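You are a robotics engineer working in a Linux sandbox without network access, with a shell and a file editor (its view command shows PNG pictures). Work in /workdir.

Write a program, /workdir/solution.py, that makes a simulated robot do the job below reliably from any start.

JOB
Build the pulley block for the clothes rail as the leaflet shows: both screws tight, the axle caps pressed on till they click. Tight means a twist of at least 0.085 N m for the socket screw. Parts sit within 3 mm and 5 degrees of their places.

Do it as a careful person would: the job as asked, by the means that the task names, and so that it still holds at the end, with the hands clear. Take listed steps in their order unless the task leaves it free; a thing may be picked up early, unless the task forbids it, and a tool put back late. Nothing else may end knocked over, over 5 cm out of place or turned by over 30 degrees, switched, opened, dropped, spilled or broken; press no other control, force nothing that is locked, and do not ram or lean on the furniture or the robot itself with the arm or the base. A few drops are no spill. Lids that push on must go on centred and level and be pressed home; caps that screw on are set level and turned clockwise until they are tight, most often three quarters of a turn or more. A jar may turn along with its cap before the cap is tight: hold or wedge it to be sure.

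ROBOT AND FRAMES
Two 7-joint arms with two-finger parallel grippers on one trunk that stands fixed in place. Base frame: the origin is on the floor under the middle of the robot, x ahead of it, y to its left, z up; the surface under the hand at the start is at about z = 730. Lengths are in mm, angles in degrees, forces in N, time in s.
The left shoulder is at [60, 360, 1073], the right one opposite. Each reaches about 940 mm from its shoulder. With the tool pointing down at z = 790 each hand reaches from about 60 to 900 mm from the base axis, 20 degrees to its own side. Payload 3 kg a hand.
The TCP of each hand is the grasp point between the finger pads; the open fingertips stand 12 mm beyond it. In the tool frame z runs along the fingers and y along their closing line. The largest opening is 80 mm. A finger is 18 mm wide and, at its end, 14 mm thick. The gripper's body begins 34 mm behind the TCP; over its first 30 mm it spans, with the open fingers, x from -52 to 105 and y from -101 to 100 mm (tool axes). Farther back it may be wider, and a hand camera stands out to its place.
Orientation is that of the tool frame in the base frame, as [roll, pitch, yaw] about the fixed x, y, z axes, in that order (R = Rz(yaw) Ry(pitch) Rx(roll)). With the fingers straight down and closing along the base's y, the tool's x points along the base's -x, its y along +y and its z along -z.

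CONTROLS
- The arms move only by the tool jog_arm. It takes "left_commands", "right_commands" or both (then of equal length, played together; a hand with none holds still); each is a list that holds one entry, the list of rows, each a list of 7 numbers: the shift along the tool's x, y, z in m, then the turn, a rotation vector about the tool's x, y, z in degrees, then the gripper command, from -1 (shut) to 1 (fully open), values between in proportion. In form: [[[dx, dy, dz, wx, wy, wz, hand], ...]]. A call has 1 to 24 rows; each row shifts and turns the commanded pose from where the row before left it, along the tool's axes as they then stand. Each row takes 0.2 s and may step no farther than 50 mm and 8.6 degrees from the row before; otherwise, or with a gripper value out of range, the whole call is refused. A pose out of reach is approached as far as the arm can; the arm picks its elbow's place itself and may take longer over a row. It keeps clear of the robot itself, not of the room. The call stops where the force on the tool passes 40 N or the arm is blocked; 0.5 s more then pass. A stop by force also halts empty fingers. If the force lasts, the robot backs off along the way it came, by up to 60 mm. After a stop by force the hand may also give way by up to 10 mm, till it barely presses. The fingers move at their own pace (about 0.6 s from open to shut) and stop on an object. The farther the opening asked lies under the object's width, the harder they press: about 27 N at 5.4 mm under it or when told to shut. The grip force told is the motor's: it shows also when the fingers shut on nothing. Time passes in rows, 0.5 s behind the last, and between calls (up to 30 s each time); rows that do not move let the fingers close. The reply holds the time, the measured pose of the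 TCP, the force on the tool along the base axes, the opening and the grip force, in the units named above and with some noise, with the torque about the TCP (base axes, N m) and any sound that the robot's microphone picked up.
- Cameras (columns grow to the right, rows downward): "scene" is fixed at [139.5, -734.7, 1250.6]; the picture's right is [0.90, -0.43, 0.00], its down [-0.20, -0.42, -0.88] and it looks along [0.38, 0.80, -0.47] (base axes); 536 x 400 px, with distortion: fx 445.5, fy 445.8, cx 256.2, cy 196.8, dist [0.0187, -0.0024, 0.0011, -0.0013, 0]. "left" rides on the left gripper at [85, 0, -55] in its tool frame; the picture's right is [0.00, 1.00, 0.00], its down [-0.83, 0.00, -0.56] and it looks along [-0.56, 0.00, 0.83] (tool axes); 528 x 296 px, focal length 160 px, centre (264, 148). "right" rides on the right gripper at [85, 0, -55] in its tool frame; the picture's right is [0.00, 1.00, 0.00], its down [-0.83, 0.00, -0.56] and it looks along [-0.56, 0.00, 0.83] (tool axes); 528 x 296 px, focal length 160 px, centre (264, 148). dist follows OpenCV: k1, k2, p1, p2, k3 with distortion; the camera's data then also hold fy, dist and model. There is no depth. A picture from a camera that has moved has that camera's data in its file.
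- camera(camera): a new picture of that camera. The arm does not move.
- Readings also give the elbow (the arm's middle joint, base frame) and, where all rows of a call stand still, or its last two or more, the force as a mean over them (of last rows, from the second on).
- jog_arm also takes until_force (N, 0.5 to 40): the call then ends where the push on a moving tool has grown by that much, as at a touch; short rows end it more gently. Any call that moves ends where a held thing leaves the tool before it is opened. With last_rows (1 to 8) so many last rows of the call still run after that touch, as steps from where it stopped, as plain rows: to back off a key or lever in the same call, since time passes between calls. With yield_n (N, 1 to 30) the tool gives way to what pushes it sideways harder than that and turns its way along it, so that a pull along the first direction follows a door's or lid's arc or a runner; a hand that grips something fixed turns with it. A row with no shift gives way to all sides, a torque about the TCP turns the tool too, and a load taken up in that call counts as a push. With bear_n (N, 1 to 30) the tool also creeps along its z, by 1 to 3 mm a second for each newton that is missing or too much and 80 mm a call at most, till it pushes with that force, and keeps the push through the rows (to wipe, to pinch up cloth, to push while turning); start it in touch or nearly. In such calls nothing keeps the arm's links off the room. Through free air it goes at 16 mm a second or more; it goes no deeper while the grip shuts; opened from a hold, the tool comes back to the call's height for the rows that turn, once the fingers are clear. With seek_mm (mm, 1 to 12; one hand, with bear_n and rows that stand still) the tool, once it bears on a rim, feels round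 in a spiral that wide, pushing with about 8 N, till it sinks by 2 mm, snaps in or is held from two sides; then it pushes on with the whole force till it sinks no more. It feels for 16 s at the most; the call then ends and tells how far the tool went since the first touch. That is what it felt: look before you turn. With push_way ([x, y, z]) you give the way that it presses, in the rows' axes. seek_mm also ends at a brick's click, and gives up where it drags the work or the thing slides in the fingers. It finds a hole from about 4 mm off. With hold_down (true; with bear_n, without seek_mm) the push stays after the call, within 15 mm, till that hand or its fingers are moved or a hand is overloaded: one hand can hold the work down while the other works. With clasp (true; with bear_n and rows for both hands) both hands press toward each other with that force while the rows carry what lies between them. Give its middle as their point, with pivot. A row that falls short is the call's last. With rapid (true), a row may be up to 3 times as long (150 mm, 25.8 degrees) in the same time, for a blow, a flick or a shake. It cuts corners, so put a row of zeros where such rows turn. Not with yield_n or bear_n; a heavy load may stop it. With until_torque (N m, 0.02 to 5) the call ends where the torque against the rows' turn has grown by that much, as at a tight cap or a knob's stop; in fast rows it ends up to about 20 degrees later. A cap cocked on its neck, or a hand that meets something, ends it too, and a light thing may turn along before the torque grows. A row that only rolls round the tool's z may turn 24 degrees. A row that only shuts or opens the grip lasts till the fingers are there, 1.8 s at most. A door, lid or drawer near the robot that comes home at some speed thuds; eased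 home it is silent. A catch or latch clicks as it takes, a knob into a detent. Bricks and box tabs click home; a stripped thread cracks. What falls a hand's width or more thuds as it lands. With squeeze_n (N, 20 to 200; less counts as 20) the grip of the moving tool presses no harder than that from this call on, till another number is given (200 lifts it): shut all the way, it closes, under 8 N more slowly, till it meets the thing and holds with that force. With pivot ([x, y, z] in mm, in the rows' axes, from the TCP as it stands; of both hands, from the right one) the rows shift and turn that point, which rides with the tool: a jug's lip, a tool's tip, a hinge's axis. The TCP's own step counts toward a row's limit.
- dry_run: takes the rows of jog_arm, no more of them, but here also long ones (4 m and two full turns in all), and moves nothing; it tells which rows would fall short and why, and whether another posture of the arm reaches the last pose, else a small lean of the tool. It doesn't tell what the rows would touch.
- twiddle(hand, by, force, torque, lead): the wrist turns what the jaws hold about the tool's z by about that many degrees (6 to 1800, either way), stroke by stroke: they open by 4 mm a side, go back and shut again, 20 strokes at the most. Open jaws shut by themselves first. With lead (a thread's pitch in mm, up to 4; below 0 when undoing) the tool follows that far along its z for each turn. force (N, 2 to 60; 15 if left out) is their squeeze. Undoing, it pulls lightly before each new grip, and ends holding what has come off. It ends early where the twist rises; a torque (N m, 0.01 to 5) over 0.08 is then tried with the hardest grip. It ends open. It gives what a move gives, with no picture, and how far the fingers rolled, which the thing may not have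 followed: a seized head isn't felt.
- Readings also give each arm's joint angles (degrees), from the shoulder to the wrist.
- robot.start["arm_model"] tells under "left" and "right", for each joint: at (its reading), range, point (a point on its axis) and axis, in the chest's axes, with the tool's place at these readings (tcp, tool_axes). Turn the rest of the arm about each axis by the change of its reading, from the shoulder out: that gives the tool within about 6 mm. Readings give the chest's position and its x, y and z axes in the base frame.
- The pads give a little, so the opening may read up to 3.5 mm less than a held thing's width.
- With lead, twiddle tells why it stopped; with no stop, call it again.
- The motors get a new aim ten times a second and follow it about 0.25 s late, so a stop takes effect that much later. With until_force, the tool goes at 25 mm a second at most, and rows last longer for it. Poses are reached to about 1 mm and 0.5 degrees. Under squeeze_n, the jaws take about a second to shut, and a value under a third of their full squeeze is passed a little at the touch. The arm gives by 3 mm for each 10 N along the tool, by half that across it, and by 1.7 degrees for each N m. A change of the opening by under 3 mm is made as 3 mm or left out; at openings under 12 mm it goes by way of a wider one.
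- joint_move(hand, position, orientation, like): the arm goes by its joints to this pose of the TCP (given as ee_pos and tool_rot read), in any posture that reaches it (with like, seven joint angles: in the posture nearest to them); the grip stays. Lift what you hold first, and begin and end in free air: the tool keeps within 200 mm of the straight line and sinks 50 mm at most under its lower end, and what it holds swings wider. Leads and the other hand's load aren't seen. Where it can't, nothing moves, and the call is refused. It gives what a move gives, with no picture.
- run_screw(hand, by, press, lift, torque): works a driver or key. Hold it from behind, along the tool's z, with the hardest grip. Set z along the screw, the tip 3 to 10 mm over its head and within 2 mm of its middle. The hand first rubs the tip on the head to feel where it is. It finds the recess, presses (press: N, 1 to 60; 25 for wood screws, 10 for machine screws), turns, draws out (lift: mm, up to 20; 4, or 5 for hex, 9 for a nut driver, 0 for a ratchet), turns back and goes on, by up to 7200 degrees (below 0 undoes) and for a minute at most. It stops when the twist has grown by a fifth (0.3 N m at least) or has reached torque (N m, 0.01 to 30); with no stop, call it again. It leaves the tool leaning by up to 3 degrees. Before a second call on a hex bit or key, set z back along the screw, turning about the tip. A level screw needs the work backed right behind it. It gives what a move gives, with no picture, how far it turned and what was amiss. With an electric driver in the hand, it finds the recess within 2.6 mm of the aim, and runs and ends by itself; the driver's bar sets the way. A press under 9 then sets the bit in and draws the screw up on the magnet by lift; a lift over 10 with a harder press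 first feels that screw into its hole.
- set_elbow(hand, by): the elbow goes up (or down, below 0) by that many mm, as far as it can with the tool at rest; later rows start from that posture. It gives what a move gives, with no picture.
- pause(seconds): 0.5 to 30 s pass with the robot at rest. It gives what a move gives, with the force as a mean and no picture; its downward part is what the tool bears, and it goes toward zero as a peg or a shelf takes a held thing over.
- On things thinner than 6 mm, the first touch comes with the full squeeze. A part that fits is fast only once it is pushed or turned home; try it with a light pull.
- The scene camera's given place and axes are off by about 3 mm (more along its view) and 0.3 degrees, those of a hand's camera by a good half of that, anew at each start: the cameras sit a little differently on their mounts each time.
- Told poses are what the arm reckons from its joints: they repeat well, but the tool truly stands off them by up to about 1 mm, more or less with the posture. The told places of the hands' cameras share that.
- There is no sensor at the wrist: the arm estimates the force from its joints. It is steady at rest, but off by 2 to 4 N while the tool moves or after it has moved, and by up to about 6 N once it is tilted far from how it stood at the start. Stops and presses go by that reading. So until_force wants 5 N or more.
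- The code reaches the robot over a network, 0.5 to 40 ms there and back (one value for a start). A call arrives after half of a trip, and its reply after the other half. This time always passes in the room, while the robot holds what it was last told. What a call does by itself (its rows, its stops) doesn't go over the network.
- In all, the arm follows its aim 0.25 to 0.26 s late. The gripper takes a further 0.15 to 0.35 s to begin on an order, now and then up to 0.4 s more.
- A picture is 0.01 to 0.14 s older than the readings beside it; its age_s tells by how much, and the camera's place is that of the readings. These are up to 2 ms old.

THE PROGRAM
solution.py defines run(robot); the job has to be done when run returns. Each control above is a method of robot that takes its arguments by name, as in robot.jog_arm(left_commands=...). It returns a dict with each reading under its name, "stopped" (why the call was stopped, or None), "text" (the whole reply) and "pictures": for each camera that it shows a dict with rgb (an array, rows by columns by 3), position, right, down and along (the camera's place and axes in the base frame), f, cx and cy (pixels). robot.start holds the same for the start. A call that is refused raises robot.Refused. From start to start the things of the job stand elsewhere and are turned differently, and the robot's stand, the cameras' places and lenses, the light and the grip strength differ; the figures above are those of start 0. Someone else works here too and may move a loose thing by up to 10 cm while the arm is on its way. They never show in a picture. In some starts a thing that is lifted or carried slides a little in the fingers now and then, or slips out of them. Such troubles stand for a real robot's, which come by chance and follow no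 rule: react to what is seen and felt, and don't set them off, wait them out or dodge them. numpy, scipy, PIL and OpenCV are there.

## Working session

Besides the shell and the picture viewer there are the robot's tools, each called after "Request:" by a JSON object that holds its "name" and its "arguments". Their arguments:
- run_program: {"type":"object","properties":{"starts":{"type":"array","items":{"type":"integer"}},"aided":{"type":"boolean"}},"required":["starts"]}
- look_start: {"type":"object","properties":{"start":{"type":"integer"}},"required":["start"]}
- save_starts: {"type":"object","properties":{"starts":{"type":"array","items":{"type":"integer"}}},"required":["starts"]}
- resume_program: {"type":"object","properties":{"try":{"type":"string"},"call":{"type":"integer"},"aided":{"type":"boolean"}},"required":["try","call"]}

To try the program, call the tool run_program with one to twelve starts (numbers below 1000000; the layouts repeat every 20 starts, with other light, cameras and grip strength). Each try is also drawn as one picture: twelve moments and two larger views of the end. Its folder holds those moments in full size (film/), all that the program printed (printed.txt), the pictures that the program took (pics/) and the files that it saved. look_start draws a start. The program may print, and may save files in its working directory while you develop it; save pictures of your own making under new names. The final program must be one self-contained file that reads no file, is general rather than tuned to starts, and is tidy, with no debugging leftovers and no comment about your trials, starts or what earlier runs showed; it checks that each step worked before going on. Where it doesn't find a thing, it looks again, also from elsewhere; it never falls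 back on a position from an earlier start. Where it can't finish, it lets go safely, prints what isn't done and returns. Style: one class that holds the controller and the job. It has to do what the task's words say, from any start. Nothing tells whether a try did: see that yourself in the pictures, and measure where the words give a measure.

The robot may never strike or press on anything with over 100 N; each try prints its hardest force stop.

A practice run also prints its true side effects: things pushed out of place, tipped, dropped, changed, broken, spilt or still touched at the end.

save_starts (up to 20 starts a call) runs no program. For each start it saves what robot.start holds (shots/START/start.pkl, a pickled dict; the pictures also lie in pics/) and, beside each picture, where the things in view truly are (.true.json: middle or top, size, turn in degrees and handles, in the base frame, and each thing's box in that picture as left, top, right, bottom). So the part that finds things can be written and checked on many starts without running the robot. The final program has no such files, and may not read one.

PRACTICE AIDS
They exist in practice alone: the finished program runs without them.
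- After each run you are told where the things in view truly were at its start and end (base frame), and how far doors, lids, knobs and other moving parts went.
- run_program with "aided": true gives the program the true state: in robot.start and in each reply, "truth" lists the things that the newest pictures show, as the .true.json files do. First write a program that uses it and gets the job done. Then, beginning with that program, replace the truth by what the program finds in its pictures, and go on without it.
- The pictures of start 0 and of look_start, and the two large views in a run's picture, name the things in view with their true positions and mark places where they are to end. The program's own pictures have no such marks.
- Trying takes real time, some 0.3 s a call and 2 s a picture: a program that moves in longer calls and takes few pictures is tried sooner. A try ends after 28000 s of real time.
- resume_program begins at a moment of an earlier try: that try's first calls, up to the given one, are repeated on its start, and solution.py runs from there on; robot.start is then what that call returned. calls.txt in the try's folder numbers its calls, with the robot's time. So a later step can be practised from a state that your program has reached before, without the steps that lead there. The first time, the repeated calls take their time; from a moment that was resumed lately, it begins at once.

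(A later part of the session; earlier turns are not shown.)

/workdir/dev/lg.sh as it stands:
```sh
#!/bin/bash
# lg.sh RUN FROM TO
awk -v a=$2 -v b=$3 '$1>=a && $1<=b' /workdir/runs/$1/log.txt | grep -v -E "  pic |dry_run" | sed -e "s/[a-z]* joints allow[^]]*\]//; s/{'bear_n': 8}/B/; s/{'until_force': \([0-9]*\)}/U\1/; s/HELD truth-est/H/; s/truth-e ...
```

Request:
{"name": "run_program", "arguments": {"starts": [252,253,254,255,256,257,258,259,260,261,262,263], "aided": true}}

```text
start 252: the program ran to its end; ended at 899 s after 528 calls; force stops 0; side effects: none; picture: runs/033_start252/film.png
truly, at the start (base frame, mm): upper cheek middle [623.0, -49.0, 758.0], turned -90.0 degrees; axle middle [445.0, 115.0, 769.0], turned -90.0 degrees; flanged bush middle [473.0, 252.0, 744.0], turned -38.0 degrees; large sheave middle [618.0, 82.0, 749.0], turned 177.0 degrees; axle middle [500.0, 115.0, 769.0], turned -90.0 degrees; flanged bush middle [368.0, -16.0, 751.0], turned -177.0 degrees; small sheave middle [607.0, 283.0, 737.0], turned -176.0 degrees; hanging eye middle [396.0, -173.0, 753.0], turned 113.0 degrees; spacer middle [322.0, -126.0, 753.0], turned -73.0 degrees; axle cap middle [355.0, -312.0, 748.0], turned 87.0 degrees; socket screw middle [495.0, -215.0, 769.0], turned -90.0 degrees; axle cap middle [370.0, -233.0, 748.0], turned 170.0 degrees; socket screw middle [545.0, -215.0, 769.0], turned -90.0 degrees; hex screwdriver middle [590.0, -305.0, 815.0], turned -90.0 degrees; lower cheek middle [525.0, -49.0, 748.0], turned -90.0 degrees; pulley board middle [495.0, -50.0, 760.0], turned -90.0 degrees
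truly, at the end (base frame, mm): upper cheek middle [525.0, -49.0, 778.0], turned -91.0 degrees; axle middle [525.0, -76.0, 769.0], turned -102.0 degrees; flanged bush middle [525.0, -76.0, 763.0], turned 64.0 degrees; large sheave middle [525.0, -25.0, 763.0], turned 161.0 degrees; axle middle [525.0, -26.0, 769.0], turned -102.0 degrees; flanged bush middle [525.0, -25.0, 763.0], turned -176.0 degrees; small sheave middle [525.0, -75.0, 763.0], turned 176.0 degrees; hanging eye middle [526.0, 36.0, 761.0], turned -91.0 degrees; spacer middle [524.0, -115.0, 761.0], turned -98.0 degrees; axle cap middle [525.0, -76.0, 791.0], turned 101.0 degrees; socket screw middle [524.0, -116.0, 767.0], turned 84.0 degrees; axle cap middle [525.0, -26.0, 791.0], turned 168.0 degrees; socket screw middle [526.0, 20.0, 767.0], turned 106.0 degrees; hex screwdriver middle [590.0, -303.0, 815.0], turned 135.0 degrees
drill socket screw hex screwdriver axle
Trying to fit the axle: DRILL the axle slipped
Trying to insert a screw: DRILL the socket screw slipped
Trying to tighten a screw: DRILL the hex screwdriver slipped
The pulley block is built.

start 253: the program ran to its end; ended at 1437 s after 880 calls; force stops 0; side effects: none; picture: runs/033_start253/film.png
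truly, at the start (base frame, mm): upper cheek middle [573.0, 51.0, 758.0], turned -90.0 degrees; axle middle [395.0, 215.0, 769.0], turned -90.0 degrees; flanged bush middle [382.0, 153.0, 751.0], turned 158.0 degrees; large sheave middle [593.0, 336.0, 749.0], turned 65.0 degrees; axle middle [450.0, 215.0, 769.0], turned -90.0 degrees; flanged bush middle [439.0, 329.0, 751.0], turned 38.0 degrees; small sheave middle [562.0, 212.0, 749.0], turned -105.0 degrees; hanging eye middle [330.0, 312.0, 753.0], turned -20.0 degrees; spacer middle [323.0, -146.0, 753.0], turned 150.0 degrees; axle cap middle [457.0, -64.0, 748.0], turned -85.0 degrees; socket screw middle [445.0, -115.0, 769.0], turned -90.0 degrees; axle cap middle [491.0, -309.0, 736.0], turned 163.0 degrees; socket screw middle [495.0, -115.0, 769.0], turned -90.0 degrees; hex screwdriver middle [540.0, -205.0, 815.0], turned -90.0 degrees; pulley leaflet middle [769.0, 102.0, 863.0], turned -94.0 degrees; lower cheek middle [475.0, 51.0, 748.0], turned -90.0 degrees
truly, at the end (base frame, mm): upper cheek middle [474.0, 51.0, 778.0], turned -90.0 degrees; axle middle [475.0, 24.0, 769.0], turned -88.0 degrees; large sheave middle [474.0, 74.0, 763.0], turned 26.0 degrees; axle middle [475.0, 74.0, 769.0], turned 147.0 degrees; small sheave middle [474.0, 24.0, 763.0], turned -104.0 degrees; hanging eye middle [475.0, 136.0, 761.0], turned -90.0 degrees; spacer middle [474.0, -16.0, 761.0], turned 149.0 degrees; axle cap middle [474.0, 24.0, 792.0], turned -81.0 degrees; socket screw middle [474.0, -16.0, 767.0], turned 98.0 degrees; axle cap middle [475.0, 74.0, 790.0], turned -167.0 degrees; socket screw middle [475.0, 120.0, 767.0], turned -48.0 degrees; hex screwdriver middle [540.0, -204.0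, 815.0], turned 179.0 degrees
drill hex screwdriver axle socket screw
Trying to fit the axle: DRILL the axle slipped
Trying to fit the axle: the axle does not go into its seat
Trying to fit the axle: the axle is no longer where it was
Trying to insert a screw: DRILL the socket screw slipped
Trying to insert a screw: the hand met something on its way down
Trying to tighten a screw: DRILL the hex screwdriver slipped
Trying to tighten a screw: the left hand did not get through
Trying to press an axle cap home: the cap did not click
The pulley block is built.

start 254: the program ran to its end; ended at 1478 s after 890 calls; force stops 1, the hardest at 40 N; side effects: none; picture: runs/033_start254/film.png
truly, at the start (base frame, mm): upper cheek middle [573.0, 1.0, 758.0], turned -90.0 degrees; axle middle [395.0, 165.0, 769.0], turned -90.0 degrees; flanged bush middle [366.0, 227.0, 751.0], turned -112.0 degrees; large sheave middle [554.0, 278.0, 749.0], turned -151.0 degrees; axle middle [450.0, 165.0, 769.0], turned -90.0 degrees; flanged bush middle [420.0, 118.0, 751.0], turned -33.0 degrees; small sheave middle [524.0, 162.0, 749.0], turned -175.0 degrees; hanging eye middle [335.0, 23.0, 753.0], turned -18.0 degrees; spacer middle [277.0, -87.0, 753.0], turned -175.0 degrees; axle cap middle [452.0, -339.0, 736.0], turned -138.0 degrees; socket screw middle [445.0, -165.0, 769.0], turned -90.0 degrees; axle cap middle [331.0, -204.0, 748.0], turned -107.0 degrees; socket screw middle [495.0, -165.0, 769.0], turned -90.0 degrees; hex screwdriver middle [540.0, -255.0, 815.0], turned -90.0 degrees; lower cheek middle [475.0, 1.0, 748.0], turned -90.0 degrees; pulley board middle [445.0, 0.0, 760.0], turned -90.0 degrees
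truly, at the end (base frame, mm): upper cheek middle [476.0, 1.0, 778.0], turned -90.0 degrees; axle middle [475.0, -26.0, 769.0], turned -78.0 degrees; large sheave middle [475.0, 24.0, 763.0], turned -152.0 degrees; axle middle [475.0, 24.0, 769.0], turned -88.0 degrees; hanging eye middle [475.0, 86.0, 761.0], turned -90.0 degrees; spacer middle [476.0, -66.0, 761.0], turned -174.0 degrees; axle cap middle [452.0, -339.0, 736.0], turned -138.0 degrees; socket screw middle [445.0, -165.0, 769.0], turned -90.0 degrees; axle cap middle [331.0, -204.0, 748.0], turned -107.0 degrees; socket screw middle [474.0, 35.0, 793.0], turned 107.0 degrees; hex screwdriver middle [540.0, -255.0, 815.0], turned -90.0 degrees
drill socket screw hex screwdriver axle
Trying to fit the axle: DRILL the axle slipped
Trying to fit the axle: the axle is no longer where it was
Trying to fit the axle: the axle is no longer where it was
Trying to fit the axle: the axle is no longer where it was
Trying to fit the axle: the fingers closed to 0 mm on the axle
Trying to fit the axle: the left hand did not get through
Trying to fit the hanging eye: the hanging eye is not in its seat
Trying to fit the hanging eye: the hanging eye does not go into its seat
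Trying to insert a screw: DRILL the socket screw slipped
Trying to insert a screw: the hand met something on its way down
Trying to insert a screw: the hand met something on its way down
Trying to insert a screw: the hand met something on its way down
Trying to insert a screw: the hand met something on its way down
Trying to insert a screw: the hand met something on its way down
Trying to insert a screw: the hand met something on its way down
Trying to insert a screw: the hand met something on its way down
Trying to insert a screw: the hand met something on its way down
Not done: insert a screw; insert a screw; run a screw in; run a screw in; tighten a screw; tighten a screw; put the screwdriver back; set an axle cap on; press an axle cap home; set an axle cap on; press an axle cap home

start 255: the program ran to its end; ended at 823 s after 474 calls; force stops 0; side effects: none; picture: runs/033_start255/film.png
truly, at the start (base frame, mm): upper cheek middle [573.0, -49.0, 758.0], turned -90.0 degrees; axle middle [395.0, 115.0, 769.0], turned -90.0 degrees; flanged bush middle [356.0, 161.0, 751.0], turned 21.0 degrees; large sheave middle [603.0, 211.0, 749.0], turned 167.0 degrees; axle middle [450.0, 115.0, 769.0], turned -90.0 degrees; flanged bush middle [302.0, 128.0, 751.0], turned 160.0 degrees; small sheave middle [512.0, 136.0, 749.0], turned -179.0 degrees; hanging eye middle [455.0, 282.0, 741.0], turned 59.0 degrees; spacer middle [397.0, 24.0, 753.0], turned 46.0 degrees; axle cap middle [350.0, -170.0, 748.0], turned 127.0 degrees; socket screw middle [445.0, -215.0, 769.0], turned -90.0 degrees; axle cap middle [355.0, -387.0, 736.0], turned -93.0 degrees; socket screw middle [495.0, -215.0, 769.0], turned -90.0 degrees; hex screwdriver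 middle [540.0, -305.0, 815.0], turned -90.0 degrees; lower cheek middle [475.0, -49.0, 748.0], turned -90.0 degrees; pulley board middle [445.0, -50.0, 760.0], turned -90.0 degrees
truly, at the end (base frame, mm): upper cheek middle [474.0, -47.0, 778.0], turned -90.0 degrees; axle middle [475.0, -75.0, 769.0], turned -88.0 degrees; flanged bush middle [475.0, -25.0, 763.0], turned 19.0 degrees; large sheave middle [474.0, -25.0, 763.0], turned 108.0 degrees; axle middle [475.0, -25.0, 769.0], turned -79.0 degrees; flanged bush middle [475.0, -75.0, 763.0], turned 159.0 degrees; small sheave middle [474.0, -74.0, 763.0], turned -179.0 degrees; spacer middle [474.0, -115.0, 761.0], turned 42.0 degrees; axle cap middle [474.0, -75.0, 791.0], turned 127.0 degrees; socket screw middle [474.0, -115.0, 767.0], turned 83.0 degrees; axle cap middle [475.0, -25.0, 791.0], turned -79.0 degrees; socket screw middle [475.0, 21.0, 767.0], turned 78.0 degrees; hex screwdriver middle [542.0, -304.0, 815.0], turned -2.0 degrees
drill axle hex screwdriver socket screw
Trying to fit the axle: DRILL the axle slipped
Trying to tighten a screw: DRILL the hex screwdriver slipped
The pulley block is built.

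start 256: the program ran to its end; ended at 1284 s after 737 calls; force stops 1, the hardest at 40 N; side effects: none; picture: runs/033_start256/film.png
truly, at the start (base frame, mm): upper cheek middle [573.0, -49.0, 758.0], turned -90.0 degrees; axle middle [395.0, 115.0, 769.0], turned -90.0 degrees; flanged bush middle [294.0, -57.0, 751.0], turned -65.0 degrees; large sheave middle [580.0, 257.0, 744.0], turned 126.0 degrees; axle middle [450.0, 115.0, 769.0], turned -90.0 degrees; flanged bush middle [331.0, 106.0, 751.0], turned -30.0 degrees; small sheave middle [565.0, 179.0, 749.0], turned -124.0 degrees; hanging eye middle [335.0, 181.0, 753.0], turned -5.0 degrees; spacer middle [435.0, 262.0, 740.0], turned -3.0 degrees; axle cap middle [372.0, -185.0, 748.0], turned -47.0 degrees; socket screw middle [445.0, -215.0, 769.0], turned -90.0 degrees; axle cap middle [393.0, -146.0, 748.0], turned -122.0 degrees; socket screw middle [495.0, -215.0, 769.0], turned -90.0 degrees; hex screwdriver middle [540.0, -305.0, 815.0], turned -90.0 degrees; pulley leaflet middle [776.0, -161.0, 863.0], turned -83.0 degrees; lower cheek middle [475.0, -49.0, 748.0], turned -90.0 degrees
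truly, at the end (base frame, mm): upper cheek middle [475.0, -49.0, 778.0], turned -89.0 degrees; large sheave middle [476.0, -26.0, 763.0], turned -11.0 degrees; spacer middle [476.0, -117.0, 761.0], turned -165.0 degrees; axle cap middle [475.0, -26.0, 790.0], turned -46.0 degrees; socket screw middle [476.0, -116.0, 767.0], turned 76.0 degrees; axle cap middle [476.0, -76.0, 791.0], turned -120.0 degrees; socket screw middle [475.0, 20.0, 767.0], turned 149.0 degrees; hex screwdriver middle [541.0, -305.0, 815.0], turned 51.0 degrees
drill hex screwdriver socket screw axle
Trying to fit the axle: DRILL the axle slipped
Trying to fit the axle: the axle slipped from the fingers
Trying to fit the axle: the left hand did not get through
Trying to insert a screw: DRILL the socket screw slipped
Trying to tighten a screw: DRILL the hex screwdriver slipped
Trying to press an axle cap home: the cap did not click
The pulley block is built.

start 257: the program ran to its end; ended at 888 s after 560 calls; force stops 4, the hardest at 40 N; side effects: none; picture: runs/033_start257/film.png
truly, at the start (base frame, mm): upper cheek middle [573.0, -49.0, 758.0], turned -90.0 degrees; axle middle [395.0, 115.0, 769.0], turned -90.0 degrees; flanged bush middle [338.0, 37.0, 751.0], turned 24.0 degrees; large sheave middle [578.0, 256.0, 745.0], turned 159.0 degrees; axle middle [450.0, 115.0, 769.0], turned -90.0 degrees; flanged bush middle [473.0, 263.0, 739.0], turned -143.0 degrees; small sheave middle [580.0, -212.0, 749.0], turned 103.0 degrees; hanging eye middle [278.0, -13.0, 753.0], turned -91.0 degrees; spacer middle [425.0, -169.0, 753.0], turned 39.0 degrees; axle cap middle [333.0, -43.0, 748.0], turned -73.0 degrees; socket screw middle [445.0,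 -215.0, 769.0], turned -90.0 degrees; axle cap middle [336.0, -224.0, 748.0], turned -44.0 degrees; socket screw middle [495.0, -215.0, 769.0], turned -90.0 degrees; hex screwdriver middle [540.0, -305.0, 815.0], turned -90.0 degrees; lower cheek middle [475.0, -49.0, 748.0], turned -90.0 degrees; pulley board middle [445.0, -50.0, 760.0], turned -90.0 degrees
truly, at the end (base frame, mm): upper cheek middle [475.0, -48.0, 778.0], turned -90.0 degrees; axle middle [475.0, -75.0, 769.0], turned -90.0 degrees; large sheave middle [475.0, -26.0, 763.0], turned -62.0 degrees; axle middle [475.0, -25.0, 769.0], turned -175.0 degrees; hanging eye middle [475.0, 36.0, 761.0], turned -90.0 degrees; axle cap middle [333.0, -43.0, 748.0], turned -73.0 degrees; socket screw middle [445.0, -215.0, 769.0], turned -90.0 degrees; axle cap middle [336.0, -224.0, 748.0], turned -44.0 degrees; socket screw middle [428.0, -64.0, 746.0], turned -14.0 degrees; hex screwdriver middle [540.0, -305.0, 815.0], turned -90.0 degrees
drill socket screw hex screwdriver axle
Trying to fit the axle: DRILL the axle slipped
Trying to fit the axle: the axle slipped from the fingers
Trying to insert a screw: DRILL the socket screw slipped
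Trying to insert a screw: the hand finds no room at the socket screw
Trying to insert a screw: the hand met something on its way down
Trying to insert a screw: the hand met something on its way down
Trying to insert a screw: the hand met something on its way down
Trying to insert a screw: the hand met something on its way down
Trying to insert a screw: the hand met something on its way down
Trying to insert a screw: the hand met something on its way down
Trying to insert a screw: the hand met something on its way down
Not done: insert a screw; insert a screw; run a screw in; run a screw in; tighten a screw; tighten a screw; put the screwdriver back; set an axle cap on; press an axle cap home; set an axle cap on; press an axle cap home

start 258: the program ran to its end; ended at 597 s after 343 calls; force stops 0; side effects: none; picture: runs/033_start258/film.png
truly, at the start (base frame, mm): upper cheek middle [673.0, 51.0, 758.0], turned -90.0 degrees; axle middle [495.0, 215.0, 769.0], turned -90.0 degrees; flanged bush middle [529.0, 366.0, 739.0], turned 32.0 degrees; large sheave middle [714.0, 361.0, 744.0], turned -59.0 degrees; axle middle [550.0, 215.0, 769.0], turned -90.0 degrees; flanged bush middle [449.0, 365.0, 739.0], turned 1.0 degrees; small sheave middle [691.0, 260.0, 749.0], turned 73.0 degrees; hanging eye middle [419.0, 109.0, 753.0], turned 123.0 degrees; spacer middle [493.0, -276.0, 741.0], turned 0.0 degrees; axle cap middle [407.0, -19.0, 748.0], turned 29.0 degrees; socket screw middle [545.0, -115.0, 769.0], turned -90.0 degrees; axle cap middle [495.0, -148.0, 748.0], turned 61.0 degrees; socket screw middle [595.0, -115.0, 769.0], turned -90.0 degrees; hex screwdriver middle [640.0, -205.0, 815.0], turned -90.0 degrees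; lower cheek middle [575.0, 51.0, 748.0], turned -90.0 degrees; pulley board middle [545.0, 50.0, 760.0], turned -90.0 degrees
truly, at the end (base frame, mm): upper cheek middle [673.0, 51.0, 758.0], turned -90.0 degrees; axle middle [495.0, 215.0, 769.0], turned -90.0 degrees; flanged bush middle [529.0, 366.0, 739.0], turned 32.0 degrees; large sheave middle [714.0, 361.0, 744.0], turned -59.0 degrees; axle middle [435.0, -91.0, 747.0], turned 36.0 degrees; flanged bush middle [449.0, 365.0, 739.0], turned 1.0 degrees; small sheave middle [691.0, 260.0, 749.0], turned 73.0 degrees; hanging eye middle [419.0, 109.0, 753.0], turned 123.0 degrees; spacer middle [493.0, -276.0, 741.0], turned 0.0 degrees; axle cap middle [407.0, -19.0, 748.0], turned 29.0 degrees; socket screw middle [545.0, -115.0, 769.0], turned -90.0 degrees; axle cap middle [495.0, -148.0, 748.0], turned 61.0 degrees; socket screw middle [595.0, -115.0, 769.0], turned -90.0 degrees; hex screwdriver middle [640.0, -205.0, 815.0], turned -90.0 degrees
drill socket screw hex screwdriver axle
Trying to fit the axle: DRILL the axle slipped
Trying to fit the axle: the hand finds no room at the axle
Trying to fit the axle: the hand finds no room at the axle
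Trying to fit the axle: the axle is no longer where it was
Trying to fit the axle: the axle is no longer where it was
Trying to fit the axle: the axle is no longer where it was
Trying to fit the axle: the hand finds no room at the axle
Trying to fit the axle: the axle is no longer where it was
Trying to fit the axle: the fingers closed to 0 mm on the axle
Not done: fit the axle; fit the axle; fit the flanged bush; fit the flanged bush; fit the large sheave; fit the small sheave; fit the hanging eye; fit the spacer; fit the upper cheek; insert a screw; insert a screw; run a screw in; run a screw in; tighten a screw; tighten a screw; put the screwdriver back; set an axle cap on; press an axle cap home; set an axle cap on; press an axle cap home

start 259: the program ran to its end; ended at 1121 s after 661 calls; force stops 0; side effects: none; picture: runs/033_start259/film.png
truly, at the start (base frame, mm): upper cheek middle [573.0, 51.0, 758.0], turned -90.0 degrees; axle middle [395.0, 215.0, 769.0], turned -90.0 degrees; flanged bush middle [481.0, 251.0, 751.0], turned 18.0 degrees; large sheave middle [561.0, 348.0, 747.0], turned 15.0 degrees; axle middle [450.0, 215.0, 769.0], turned -90.0 degrees; flanged bush middle [294.0, 84.0, 751.0], turned -95.0 degrees; small sheave middle [561.0, 193.0, 749.0], turned 144.0 degrees; hanging eye middle [321.0, 152.0, 753.0], turned 32.0 degrees; spacer middle [447.0, 176.0, 753.0], turned 166.0 degrees; axle cap middle [421.0, 67.0, 748.0], turned 49.0 degrees; socket screw middle [445.0, -115.0, 769.0], turned -90.0 degrees; axle cap middle [327.0, -188.0, 748.0], turned -112.0 degrees; socket screw middle [495.0, -115.0, 769.0], turned -90.0 degrees; hex screwdriver middle [540.0, -205.0, 815.0], turned -90.0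 degrees; pulley leaflet middle [763.0, 179.0, 863.0], turned -94.0 degrees; lower cheek middle [475.0, 51.0, 748.0], turned -90.0 degrees
truly, at the end (base frame, mm): upper cheek middle [475.0, 51.0, 778.0], turned -90.0 degrees; large sheave middle [475.0, 74.0, 763.0], turned 103.0 degrees; hanging eye middle [476.0, 135.0, 761.0], turned -91.0 degrees; spacer middle [474.0, -16.0, 761.0], turned 154.0 degrees; axle cap middle [475.0, 24.0, 791.0], turned -27.0 degrees; socket screw middle [474.0, -16.0, 767.0], turned -55.0 degrees; axle cap middle [475.0, 74.0, 791.0], turned -111.0 degrees; socket screw middle [476.0, 120.0, 767.0], turned 78.0 degrees; hex screwdriver middle [541.0, -206.0, 815.0], turned -90.0 degrees
truly, parts that move: light switch rocker turns from -7 (shut) to 7 (open) degrees: 7 at the start, 7 to 7 on the way, 7 at the end
drill socket screw hex screwdriver axle
Trying to fit the axle: DRILL the axle slipped
Trying to insert a screw: DRILL the socket screw slipped
Trying to tighten a screw: DRILL the hex screwdriver slipped
Trying to tighten a screw: the left hand did not get through
The pulley block is built.

start 260: the program ran to its end; ended at 850 s after 517 calls; force stops 0; side effects: none; picture: runs/033_start260/film.png
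truly, at the start (base frame, mm): upper cheek middle [573.0, 1.0, 758.0], turned -90.0 degrees; axle middle [395.0, 165.0, 769.0], turned -90.0 degrees; flanged bush middle [277.0, 128.0, 751.0], turned 54.0 degrees; large sheave middle [606.0, 285.0, 749.0], turned -171.0 degrees; axle middle [450.0, 165.0, 769.0], turned -90.0 degrees; flanged bush middle [376.0, -12.0, 751.0], turned 100.0 degrees; small sheave middle [585.0, 192.0, 749.0], turned 137.0 degrees; hanging eye middle [471.0, 339.0, 741.0], turned -49.0 degrees; spacer middle [364.0, -314.0, 741.0], turned 142.0 degrees; axle cap middle [306.0, -115.0, 748.0], turned -177.0 degrees; socket screw middle [445.0, -165.0, 769.0], turned -90.0 degrees; axle cap middle [483.0, -209.0, 748.0], turned 33.0 degrees; socket screw middle [495.0, -165.0, 769.0], turned -90.0 degrees; hex screwdriver middle [540.0, -255.0, 815.0], turned -90.0 degrees; pulley leaflet middle [768.0, -39.0, 863.0], turned -86.0 degrees; lower cheek middle [475.0, 1.0, 748.0], turned -90.0 degrees
truly, at the end (base frame, mm): upper cheek middle [475.0, 2.0, 778.0], turned -90.0 degrees; axle middle [476.0, -25.0, 769.0], turned -88.0 degrees; large sheave middle [476.0, 24.0, 763.0], turned 144.0 degrees; axle middle [476.0, 25.0, 769.0], turned -90.0 degrees; small sheave middle [476.0, -26.0, 763.0], turned 92.0 degrees; hanging eye middle [476.0, 86.0, 761.0], turned -90.0 degrees; spacer middle [476.0, -65.0, 761.0], turned 136.0 degrees; axle cap middle [306.0, -115.0, 748.0], turned -177.0 degrees; socket screw middle [445.0, -165.0, 769.0], turned -90.0 degrees; axle cap middle [483.0, -209.0, 748.0], turned 33.0 degrees; socket screw middle [356.0, 59.0, 746.0], turned -47.0 degrees; hex screwdriver middle [540.0, -255.0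, 815.0], turned -90.0 degrees
drill hex screwdriver socket screw axle
Trying to fit the axle: DRILL the axle slipped
Trying to fit the hanging eye: the hanging eye slipped from the fingers
Trying to insert a screw: DRILL the socket screw slipped
Trying to insert a screw: the hand met something on its way down
Trying to insert a screw: the socket screw is no longer where it was
Trying to insert a screw: the hand met something on its way down
Trying to insert a screw: the hand met something on its way down
Trying to insert a screw: the hand met something on its way down
Trying to insert a screw: the hand met something on its way down
Trying to insert a screw: the hand met something on its way down
Trying to insert a screw: the hand met something on its way down
Not done: insert a screw; insert a screw; run a screw in; run a screw in; tighten a screw; tighten a screw; put the screwdriver back; set an axle cap on; press an axle cap home; set an axle cap on; press an axle cap home

start 261: the program ran to its end; ended at 1020 s after 582 calls; force stops 0; side effects: none; picture: runs/033_start261/film.png
truly, at the start (base frame, mm): upper cheek middle [573.0, 1.0, 758.0], turned -90.0 degrees; axle middle [395.0, 165.0, 769.0], turned -90.0 degrees; flanged bush middle [376.0, 312.0, 739.0], turned 107.0 degrees; large sheave middle [607.0, 289.0, 749.0], turned -106.0 degrees; axle middle [450.0, 165.0, 769.0], turned -90.0 degrees; flanged bush middle [302.0, 29.0, 751.0], turned -95.0 degrees; small sheave middle [524.0, 324.0, 737.0], turned -62.0 degrees; hanging eye middle [303.0, 122.0, 753.0], turned -144.0 degrees; spacer middle [305.0, -99.0, 753.0], turned 123.0 degrees; axle cap middle [381.0, -210.0, 748.0], turned 69.0 degrees; socket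 screw middle [445.0, -165.0, 769.0], turned -90.0 degrees; axle cap middle [461.0, -346.0, 736.0], turned -120.0 degrees; socket screw middle [495.0, -165.0, 769.0], turned -90.0 degrees; hex screwdriver middle [540.0, -255.0, 815.0], turned -90.0 degrees; lower cheek middle [475.0, 1.0, 748.0], turned -90.0 degrees; pulley board middle [445.0, 0.0, 760.0], turned -90.0 degrees
truly, at the end (base frame, mm): upper cheek middle [474.0, 1.0, 778.0], turned -91.0 degrees; axle middle [474.0, -26.0, 769.0], turned -90.0 degrees; large sheave middle [475.0, 23.0, 763.0], turned -152.0 degrees; axle middle [475.0, 24.0, 769.0], turned -79.0 degrees; hanging eye middle [476.0, 85.0, 761.0], turned -91.0 degrees; spacer middle [474.0, -66.0, 761.0], turned 121.0 degrees; axle cap middle [475.0, 24.0, 791.0], turned 68.0 degrees; socket screw middle [474.0, -66.0, 767.0], turned 79.0 degrees; axle cap middle [475.0, -26.0, 792.0], turned -121.0 degrees; socket screw middle [476.0, 70.0, 767.0], turned -128.0 degrees; hex screwdriver middle [542.0, -255.0, 815.0], turned -22.0 degrees
drill axle hex screwdriver socket screw
Trying to fit the axle: DRILL the axle slipped
Trying to insert a screw: DRILL the socket screw slipped
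Trying to tighten a screw: DRILL the hex screwdriver slipped
The pulley block is built.

start 262: the program ran to its end; ended at 1916 s after 960 calls; force stops 0; side effects: none; picture: runs/033_start262/film.png
truly, at the start (base frame, mm): upper cheek middle [573.0, -49.0, 758.0], turned -90.0 degrees; axle middle [395.0, 115.0, 769.0], turned -90.0 degrees; flanged bush middle [274.0, 46.0, 751.0], turned -74.0 degrees; large sheave middle [568.0, 109.0, 749.0], turned 171.0 degrees; axle middle [450.0, 115.0, 769.0], turned -90.0 degrees; small sheave middle [610.0, 182.0, 749.0], turned 125.0 degrees; hanging eye middle [298.0, -100.0, 753.0], turned 65.0 degrees; spacer middle [307.0, -291.0, 753.0], turned 124.0 degrees; axle cap middle [379.0, -403.0, 736.0], turned 23.0 degrees; socket screw middle [445.0, -215.0, 769.0], turned -90.0 degrees; axle cap middle [444.0, -391.0, 736.0], turned -114.0 degrees; socket screw middle [495.0, -215.0, 769.0], turned -90.0 degrees; hex screwdriver middle [540.0, -305.0, 815.0], turned -90.0 degrees; pulley leaflet middle [780.0, -155.0, 863.0], turned -86.0 degrees; lower cheek middle [475.0, -49.0, 748.0], turned -90.0 degrees; pulley board middle [445.0, -50.0, 760.0], turned -90.0 degrees
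truly, at the end (base frame, mm): upper cheek middle [476.0, -48.0, 778.0], turned -91.0 degrees; axle middle [475.0, -75.0, 769.0], turned -122.0 degrees; large sheave middle [475.0, -25.0, 763.0], turned 171.0 degrees; axle middle [476.0, -25.0, 769.0], turned -91.0 degrees; spacer middle [475.0, -115.0, 761.0], turned 123.0 degrees; axle cap middle [379.0, -403.0, 736.0], turned 23.0 degrees; axle cap middle [444.0, -391.0, 736.0], turned -114.0 degrees
truly, parts that move: light switch rocker turns from -7 (shut) to 7 (open) degrees: 7 at the start, 7 to 7 on the way, 7 at the end
drill axle hex screwdriver socket screw
Trying to fit the axle: DRILL the axle slipped
Trying to fit the axle: the fingers closed to 0 mm on the axle
Trying to fit the small sheave: the small sheave is no longer where it was
Trying to insert a screw: DRILL the socket screw slipped
Trying to tighten a screw: DRILL the hex screwdriver slipped
Trying to tighten a screw: the hand finds no room at the hex screwdriver
Trying to tighten a screw: the hand finds no room at the hex screwdriver
Trying to tighten a screw: the hex screwdriver is no longer where it was
Trying to tighten a screw: the hand finds no room at the hex screwdriver
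Trying to tighten a screw: the hand finds no room at the hex screwdriver
Trying to tighten a screw: the hand finds no room at the hex screwdriver
Trying to tighten a screw: the hand finds no room at the hex screwdriver
Trying to tighten a screw: the hex screwdriver is not to be found
Not done: tighten a screw; tighten a screw; put the screwdriver back; set an axle cap on; press an axle cap home; set an axle cap on; press an axle cap home

start 263: the program ran to its end; ended at 1178 s after 656 calls; force stops 0; side effects: none; picture: runs/033_start263/film.png
truly, at the start (base frame, mm): upper cheek middle [573.0, 51.0, 758.0], turned -90.0 degrees; axle middle [395.0, 215.0, 769.0], turned -90.0 degrees; flanged bush middle [452.0, 392.0, 739.0], turned -77.0 degrees; large sheave middle [512.0, 306.0, 749.0], turned -34.0 degrees; axle middle [450.0, 215.0, 769.0], turned -90.0 degrees; flanged bush middle [296.0, 228.0, 751.0], turned 62.0 degrees; small sheave middle [593.0, 310.0, 749.0], turned -176.0 degrees; hanging eye middle [318.0, -23.0, 753.0], turned -77.0 degrees; spacer middle [352.0, -117.0, 753.0], turned 75.0 degrees; axle cap middle [491.0, -159.0, 748.0], turned -12.0 degrees; socket screw middle [445.0, -115.0, 769.0], turned -90.0 degrees; axle cap middle [308.0, -237.0, 748.0], turned -119.0 degrees; socket screw middle [495.0, -115.0, 769.0], turned -90.0 degrees; hex screwdriver middle [540.0, -205.0, 815.0], turned -90.0 degrees; lower cheek middle [475.0, 51.0, 748.0], turned -90.0 degrees; pulley leaflet middle [783.0, 45.0, 863.0], turned -84.0 degrees
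truly, at the end (base frame, mm): upper cheek middle [476.0, 51.0, 778.0], turned -91.0 degrees; large sheave middle [476.0, 74.0, 763.0], turned -34.0 degrees; spacer middle [475.0, -16.0, 761.0], turned 71.0 degrees; axle cap middle [476.0, 74.0, 791.0], turned -9.0 degrees; socket screw middle [474.0, -16.0, 767.0], turned 95.0 degrees; axle cap middle [475.0, 24.0, 791.0], turned -107.0 degrees; socket screw middle [476.0, 120.0, 767.0], turned -107.0 degrees; hex screwdriver middle [540.0, -204.0, 815.0], turned -132.0 degrees
drill axle socket screw hex screwdriver
Trying to fit the axle: DRILL the axle slipped
Trying to insert a screw: DRILL the socket screw slipped
Trying to insert a screw: the right hand did not get through
Trying to tighten a screw: the hex screwdriver slipped from the fingers
Trying to tighten a screw: DRILL the hex screwdriver slipped
Trying to tighten a screw: the driver missed the socket
The pulley block is built.
```

```bash
cd /workdir; n=$(grep -n "DROP socket" runs/033_start260/log.txt | head -1 | cut -d: -f2 | awk '{print $1}'); dev/lg.sh 033_start260 $n $((n+200)) 165 | grep -v "^ *[0-9]* [0-9.]* [lr] [0-9]* \[" | head -70
```

```text
 258 403.5 DROP socket screw 8 13
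 260 407.0 SNAG RuntimeError('DRILL the socket screw slipped')
 260 407.0 FIT right socket screw (0, 71, 772.5)
 260 407.0 FIND right socket screw
 266 419.2 confirm 2 socket screw [472.8 70. 772.4] moved [-2.9 0.6 -0.1] share 0.35 merit 0.6 T [-1.8 -3. 15.6] tilt 86 yaw -154
 266 419.2 recognise 2 socket screw [471.6 65.8 787.9] moved lean 87 share 0.68 merit 6.9 [(87, 5.6), (71, 4.8), (87, 4.0)] T [-0.6 1.2 0.1] tilt 86 yaw -154
 266 419.2 OVERLOOK left socket screw
 276 439.1 trace [470.4 -144.5 745.6] lean 90 yaw 0 score 3.10 T [4.6 119.5 23.4] tilt 0 yaw -88 truth-est [-25.4 -20.5 23.4] tilt 0 yaw -90
 280 444.7 recognise 2 socket screw [465.7 -146.9 764.7] moved lean 87 share 0.45 merit 2.8 [(87, 2.5), (87, 1.2), (87, 0.8)] T [-20.7 -18.1 4.3] tilt 0 yaw -90
 282 449.4 TAKE left socket screw 
 282 449.4 ways 0 []
 282 449.4 TAKE left socket screw 
 285 454.0 confirm 1 socket screw [471.5 65.5 787.8] moved [-0. -0.3 -0.1] lean 87 share 0.73 merit 5.3 T [-0.5 1.5 0.2] tilt 86 yaw -154
 285 454.0 confirm 3 socket screw [471.6 65.8 787.8] moved [-0. -0.1 -0. ] lean 87 share 0.71 merit 9.0 T [-0.6 1.2 0.2] tilt 86 yaw -154
 286 455.6 l 5 U7 [466.9 85. 798.3] [-77.5 3. 0.1] F [0.9, -1.0, 0.8] w 20.9 
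 287 456.8 ways 18 ('cost 10', ([-77.4, 3. , 0. ]), ([29.4, -0. , -0. ]), 'lean 90')
 287 456.8 SET_DOWN left 
 290 465.0 l 11 U6 [337.6 48.3 756.8] [29.3 0.2 0.1] F [1.5, 1.0, -0.4] w 8.4 H [-1.3 -1.2 -0.5] tilt 89 yaw -58 
 291 466.1 FIND left socket screw
 296 472.4 recognise 2 socket screw [355.4 56.2 746. ] moved lean 87 share 0.68 merit 6.9 [(87, 6.9), (87, 4.2), (87, 3.6)] T [-0.4 0.8 -0. ] tilt 86 yaw -48
 296 472.4 OVERLOOK left socket screw
 306 491.2 trace [468.7 -144.3 745.5] lean 90 yaw -4 score 3.19 T [7.3 119.3 23.5] tilt 0 yaw -88 truth-est [-23.7 -20.7 23.5] tilt 0 yaw -90
 310 499.6 recognise 2 socket screw [466.5 -145.9 762.4] moved lean 87 share 0.44 merit 2.6 [(87, 2.4), (87, 2.1), (87, 2.0)] T [-21.5 -19.1 6.6] tilt 0 yaw -90
 312 504.3 TAKE left socket screw 
 313 504.3 ways 1 ('cost 82', ([28.5, -32. , 0. ]), ([-165., 55., -0.]), 'lean 0')
 313 504.3 TAKE left socket screw 
 316 510.4 confirm 1 socket screw [355.2 56.4 745.9] moved [-0.2 0.1 -0.1] lean 87 share 0.74 merit 5.7 T [-0.2 0.6 0.1] tilt 86 yaw -48
 316 510.4 confirm 3 socket screw [355.4 56.4 746.1] moved [-0. 0.1 0.1] lean 87 share 0.71 merit 9.1 T [-0.4 0.6 -0.1] tilt 86 yaw -48
 317 512.6 l 8 U7 [339.2 47.7 755.6] [-151.8 -3.2 0.2] F [2.4, -0.2, 1.5] w 21.6 
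 318 513.9 ways 18 ('cost 9', ([-151.5, -3. , 0. ]), ([-150.6, -0. , -0. ]), 'lean 90')
 318 513.9 SET_DOWN left 
 321 518.7 l 11 U6 [338.4 48.9 756.2] [-150.4 -0.3 -0. ] F [1.7, 0.6, 1.0] w 8.4 H [0.4 0.3 0.5] tilt 88 yaw -53 
 322 520.1 FIND left socket screw
 327 525.5 recognise 2 socket screw [356.5 58. 745.9] moved lean 87 share 0.60 merit 5.5 [(87, 5.5), (87, 4.4), (87, 1.3)] T [-0.5 1. 0.1] tilt 86 yaw -47
 327 525.5 OVERLOOK left socket screw
 337 544.2 trace [467.1 -144.8 751.4] lean 82 yaw 4 score 3.10 T [8.9 119.8 17.6] tilt 0 yaw -88 truth-est [-22.1 -20.2 17.6] tilt 0 yaw -90
 341 550.2 recognise 2 socket screw [470.5 -146.3 763.7] moved lean 87 share 0.54 merit 4.5 [(87, 4.4), (100, 4.0), (87, 2.4)] T [-25.5 -18.7 5.3] tilt 0 yaw -90
 341 550.2 TAKE right socket screw 
 341 550.2 ways 0 []
 341 550.2 TAKE right socket screw 
 341 550.2 ways 0 []
 341 550.2 SWEEP right socket screw
 343 555.1 r 10 U7 [430.3 -139.6 775.7] [87.5 0.1 -0.3] F [1.3, 0.2, 1.0] w 0.0 
 344 559.4 r 19 U10 [504.9 -139. 775.4] [87.6 0.1 -0.2] F [1.2, 0.0, 1.0] w 0.0 
 344 559.4 FIND right socket screw
 349 564.9 recognise 2 socket screw [522.5 -155.5 781.5] moved lean 36 share 0.21 merit -1.6 [(58, -1.7), (33, -1.7), (132, -1.9)] T [-77.5 -9.5 -12.5] tilt 0 yaw -9
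 349 564.9 OVERLOOK right socket screw
 358 582.8 trace [466.2 -144.4 745.8] lean 89 yaw 179 score 3.09 T [9.8 119.4 23.2] tilt 0 yaw -88 truth-est [-21.2 -20.6 23.2] tilt 0 yaw -90
 362 591.2 recognise 2 socket screw [464.5 -147.2 766.3] moved lean 87 share 0.47 merit 3.2 [(87, 2.9), (95, 2.7), (87, 2.6)] T [-19.5 -17.8 2.7] tilt 0 yaw -90
 362 591.2 TAKE right socket screw 
 362 591.2 ways 0 []
 362 591.2 TAKE right socket screw 
 365 593.6 confirm 1 socket screw [462.8 -147.3 766.3] moved [-1.8 -0.2 -0. ] lean 87 share 0.36 merit 0.7 T [-17.8 -17.7 2.7] tilt 0 yaw -90
 365 593.6 confirm 3 socket screw [464.3 -147.3 766.8] moved [-0.3 -0.1 0.5] lean 87 share 0.43 merit 2.9 T [-19.3 -17.7 2.2] tilt 0 yaw -90
 366 596.4 r 10 U7 [463.7 -146.8 778.7] [1. 3. 0.1] F [0.7, 0.4, 0.4] w 21.1 STOP
 367 597.5 r 1 U11 [463.7 -147.1 778.7] [1. 3. 0.1] F [0.2, 1.1, 0.7] w 21.1 STOP
 367 597.5 SNAG RuntimeError('the hand met something on its way down')
 367 597.5 FIT right socket screw (0, 71, 772.5)
 367 597.5 FIND right socket screw
 372 604.6 recognise 2 socket screw [454.6 -145.6 762.6] moved lean 129 share 0.57 merit 3.8 [(121, 3.5), (109, 3.3), (53, 3.1)] T [-9.6 -19.4 6.4] tilt 0 yaw -90
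 372 604.6 OVERLOOK right socket screw
 381 622.1 trace [467.2 -144.4 745.6] lean 90 yaw 178 score 3.17 T [8.8 119.4 23.4] tilt 0 yaw -88 truth-est [-22.2 -20.6 23.4] tilt 0 yaw -90
 385 630.6 recognise 2 socket screw [465.1 -147.3 766.5] moved lean 87 share 0.47 merit 3.2 [(87, 3.1), (87, 2.6), (87, 2.5)] T [-20.1 -17.7 2.5] tilt 0 yaw -90
 385 630.6 TAKE right socket screw 
 385 630.6 ways 0 []
 385 630.6 TAKE right socket screw 
 389 638.6 confirm 1 socket screw [465.6 -146.5 766.6] moved [0.5 0.9 0. ] lean 87 share 0.28 merit -0.2 T [-20.6 -18.5 2.4] tilt 0 yaw -90
 389 638.6 SNAG RuntimeError('the socket screw is no longer where it was')
 389 638.6 FIT right socket screw (0, 71, 772.5)
 389 638.6 FIND right socket screw
```

```bash
cd /workdir; f() { n=$(grep -n "DROP $2" runs/$1/log.txt | head -1 | cut -d: -f2 | awk '{print $1}'); dev/lg.sh $1 $n $((n+$3)) 150 | grep -v "^ *[0-9]* [0-9.]* [lr] [0-9]* \[" | grep -v -E "OVERLOOK|TAKE|FIND|FIT|confirm 3|ways 0" | sed 's/\[(.*)\] T/T/; s/ truth-est.*//; s/socket screw//; s/moved lean/lean/' | head -$4; }; f 033_start257 socket 150 32; echo; f 033_start254 socket 120 26
```

```text
 321 471.0 DROP  6 13
 323 474.0 SNAG RuntimeError('DRILL the  slipped')
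 327 478.9 recognise 2  [489.5 -20. 779.4] lean 56 share 0.30 merit -0.0 T [-61.5 -44. -33.4]
 335 495.2 trace [425.6 -56.9 760.4] lean 47 yaw -98 score 1.90 T [49.4 -18.1 8.6] tilt 0 yaw -90
 339 501.2 recognise 2  [429.2 -59.1 761.8] lean 128 share 0.39 merit 1.3 T [-1.2 -4.9 -15.8] tilt 86 yaw -14
 339 501.2 SWEEP right 
 341 507.9 r 9 U7 [430.1 -99.7 773.5] [159.1 18. -0.2] F [1.1, -0.3, -1.2] w 0.0 
 342 512.2 r 19 U10 [410.9 -27.7 773. ] [159.1 18. -0.2] F [-0.1, 0.7, -1.2] w 0.0 
 347 518.0 recognise 2  [426.2 2.3 749.1] lean 77 share 0.17 merit -2.1 T [1.8 -66.3 -3.1] tilt
 356 533.4 trace [504.7 -178.4 763.9] lean 13 yaw -0 score 2.02 T [-29.7 103.4 5.1] tilt 0 yaw -90
 360 539.3 recognise 2  [503.7 -181.7 766. ] lean 166 share 0.10 merit -2.8 T [-58.7 -33.3 3. ]
 360 539.3 recognise 2  [590.4 44.4 757.8] lean 119 share 0.04 merit -1.5 T [-162.4 -108.4 -11.
 360 539.3 recognise 2  [618.7 51.6 762.2] lean 39 share 0.18 merit -1.1 T [-190.7 -115.6 -16.2
 360 539.3 recognise 2  [612.5 -115.1 761.8] lean 56 share 0.28 merit -0.2 T [-184.5 51.1 -15
 360 539.3 recognise 2  [587.8 -47.9 771. ] lean 41 share 0.19 merit -1.3 T [-159.8 -16.1 -25. 
 360 539.3 recognise 2  [268.4 15.3 752.2] lean 106 share 0.42 merit 1.2 T [159.6 -79.3 -6.2] ti
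 360 539.3 recognise 2  [479. 170.4 746.1] lean 87 share 0.01 merit -3.4 T [-51. -234.4 -0.1] t
 364 549.6 recognise 2  [256.5 21.7 746. ] lean 87 share 0.22 merit -1.4 T [171.5 -85.7 -0. 
 364 549.6 SEARCH right 
 379 571.6 recognise 2  [567.1 235.9 763.1] lean 133 share 0.30 merit -0.0 T [-139.1 -299.9 -1
 379 571.6 recognise 2  [296.2 215.3 765. ] moved share 0.11 merit -1.6 T [131.8 -279.3 -19. ] tilt 
 379 571.6 recognise 2  [470.3 -125.7 782. ] lean 105 share 0.36 merit 0.7 T [-42.3 61.7 -36. ] t
 379 571.6 recognise 2  [474.6 -122.8 780.1] lean 111 share 0.35 merit 0.5 T [-46.6 58.8 -34.1] 
 379 571.6 recognise 2  [604.4 -222.7 765. ] moved share 0.05 merit -2.6 T [-159.4 7.7 4. ] tilt 0 y
 379 571.6 recognise 2  [465.2 56.5 763. ] lean 44 share 0.53 merit 2.5 T [-37.2 -120.5 -17. ] til
 383 580.4 recognise 2  [455.4 47.7 746. ] lean 87 share 0.45 merit 2.2 T [-27.4 -111.7 -0. ] ti
 383 580.4 SWEEP left 
 383 580.4 SNAG RuntimeError('the hand finds no room at the ')
 388 591.0 recognise 2  [457.7 50.9 765.1] moved share 0.43 merit 2.3 T [-29.7 -114.9 -19.1] tilt 86 y
 398 610.6 trace [465.9 -194.3 745.8] lean 89 yaw -3 score 3.46 T [9.1 119.3 23.2] tilt 0 yaw -90
 402 618.7 recognise 2  [466.2 -198.9 764.7] lean 87 share 0.46 merit 3.1 T [-21.2 -16.1 4.3] tilt
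 402 618.7 SWEEP right 

 649 1013.0 DROP  7 13
 651 1016.2 SNAG RuntimeError('DRILL the  slipped')
 657 1028.5 confirm 2  [474.6 72.4 772.4] moved [-1.2 2.5 -0.1] share 0.21 merit -1.2 T [-0.6 -37.4 20.6] tilt 102 yaw 107
 657 1028.5 recognise 2  [470.8 49.3 794.3] lean 105 share 0.37 merit 1.2 T [3.2 -14.3 -1.3] til
 667 1049.8 trace [463.1 -145.3 745.6] lean 90 yaw 178 score 3.18 T [11.9 119.3 23.4] tilt 180 yaw -78
 671 1058.5 recognise 2  [468.1 -147. 763.9] lean 87 share 0.44 merit 2.8 T [-23.1 -18. 5.1] tilt 
 671 1058.5 SWEEP right 
 673 1066.2 r 10 U7 [427.2 -146.6 776.9] [102.6 17.9 -0.2] F [0.6, 0.8, 0.8] w 0.0 STOP
 674 1066.9 r 1 U11 [427.2 -146.6 776.8] [102.7 17.9 0.1] F [1.2, 1.9, 8.8] w 0.0 
 674 1066.9 SNAG RuntimeError('the hand met something on its way down')
 679 1073.2 recognise 2  [455.2 -145.6 759.1] lean 121 share 0.51 merit 3.4 T [-10.2 -19.4 9.9] 
 688 1089.7 trace [463.4 -145.3 745.6] lean 90 yaw 176 score 3.12 T [11.6 119.3 23.4] tilt 180 yaw -78
 692 1098.8 recognise 2  [466.9 -146.7 762.9] lean 87 share 0.40 merit 1.9 T [-21.9 -18.3 6.1] ti
 692 1098.8 SWEEP right 
 694 1107.0 r 10 U7 [425.1 -146.4 776.8] [102.7 17.8 -0.1] F [0.2, 2.4, 1.2] w 0.0 STOP
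 695 1107.7 r 1 U11 [425.1 -146.3 776.7] [102.7 18.3 -0.2] F [-2.3, 3.5, 6.7] w 0.0 
 695 1107.7 SNAG RuntimeError('the hand met something on its way down')
 700 1113.6 recognise 2  [457.4 -145.1 758. ] lean 111 share 0.55 merit 4.1 T [-12.4 -19.9 11. ]
 709 1130.5 trace [462.4 -144.6 745.1] lean 90 yaw -2 score 3.06 T [12.6 118.6 23.9] tilt 180 yaw -78
 713 1137.3 recognise 2  [456.3 -142.2 746.3] lean 87 share 0.45 merit 2.7 T [-11.3 -22.8 22.7] ti
 713 1137.3 SWEEP right 
 715 1142.8 r 8 U7 [502.9 -135.2 754.9] [73.7 0.1 -0.2] F [0.0, 1.4, -0.9] w 0.0 
 716 1145.0 r 8 U10 [472.4 -135.7 755.1] [73.7 0.1 -0.2] F [2.1, 0.7, -2.2] w 0.0 
 721 1150.8 recognise 2  [441.5 -149.9 757.2] lean 143 share 0.36 merit 0.7 T [3.5 -15.1 11.8]
 730 1167.0 trace [480.7 -144.9 745.4] lean 90 yaw 170 score 2.69 T [-5.7 118.9 23.6] tilt 180 yaw -78
 734 1176.0 confirm 2  [494.1 -164.7 769.1] moved [0.5 -0.2 0.1] share 0.15 merit -2.4 T [-49.1 -0.3 -0.1] tilt 0 yaw -90
```

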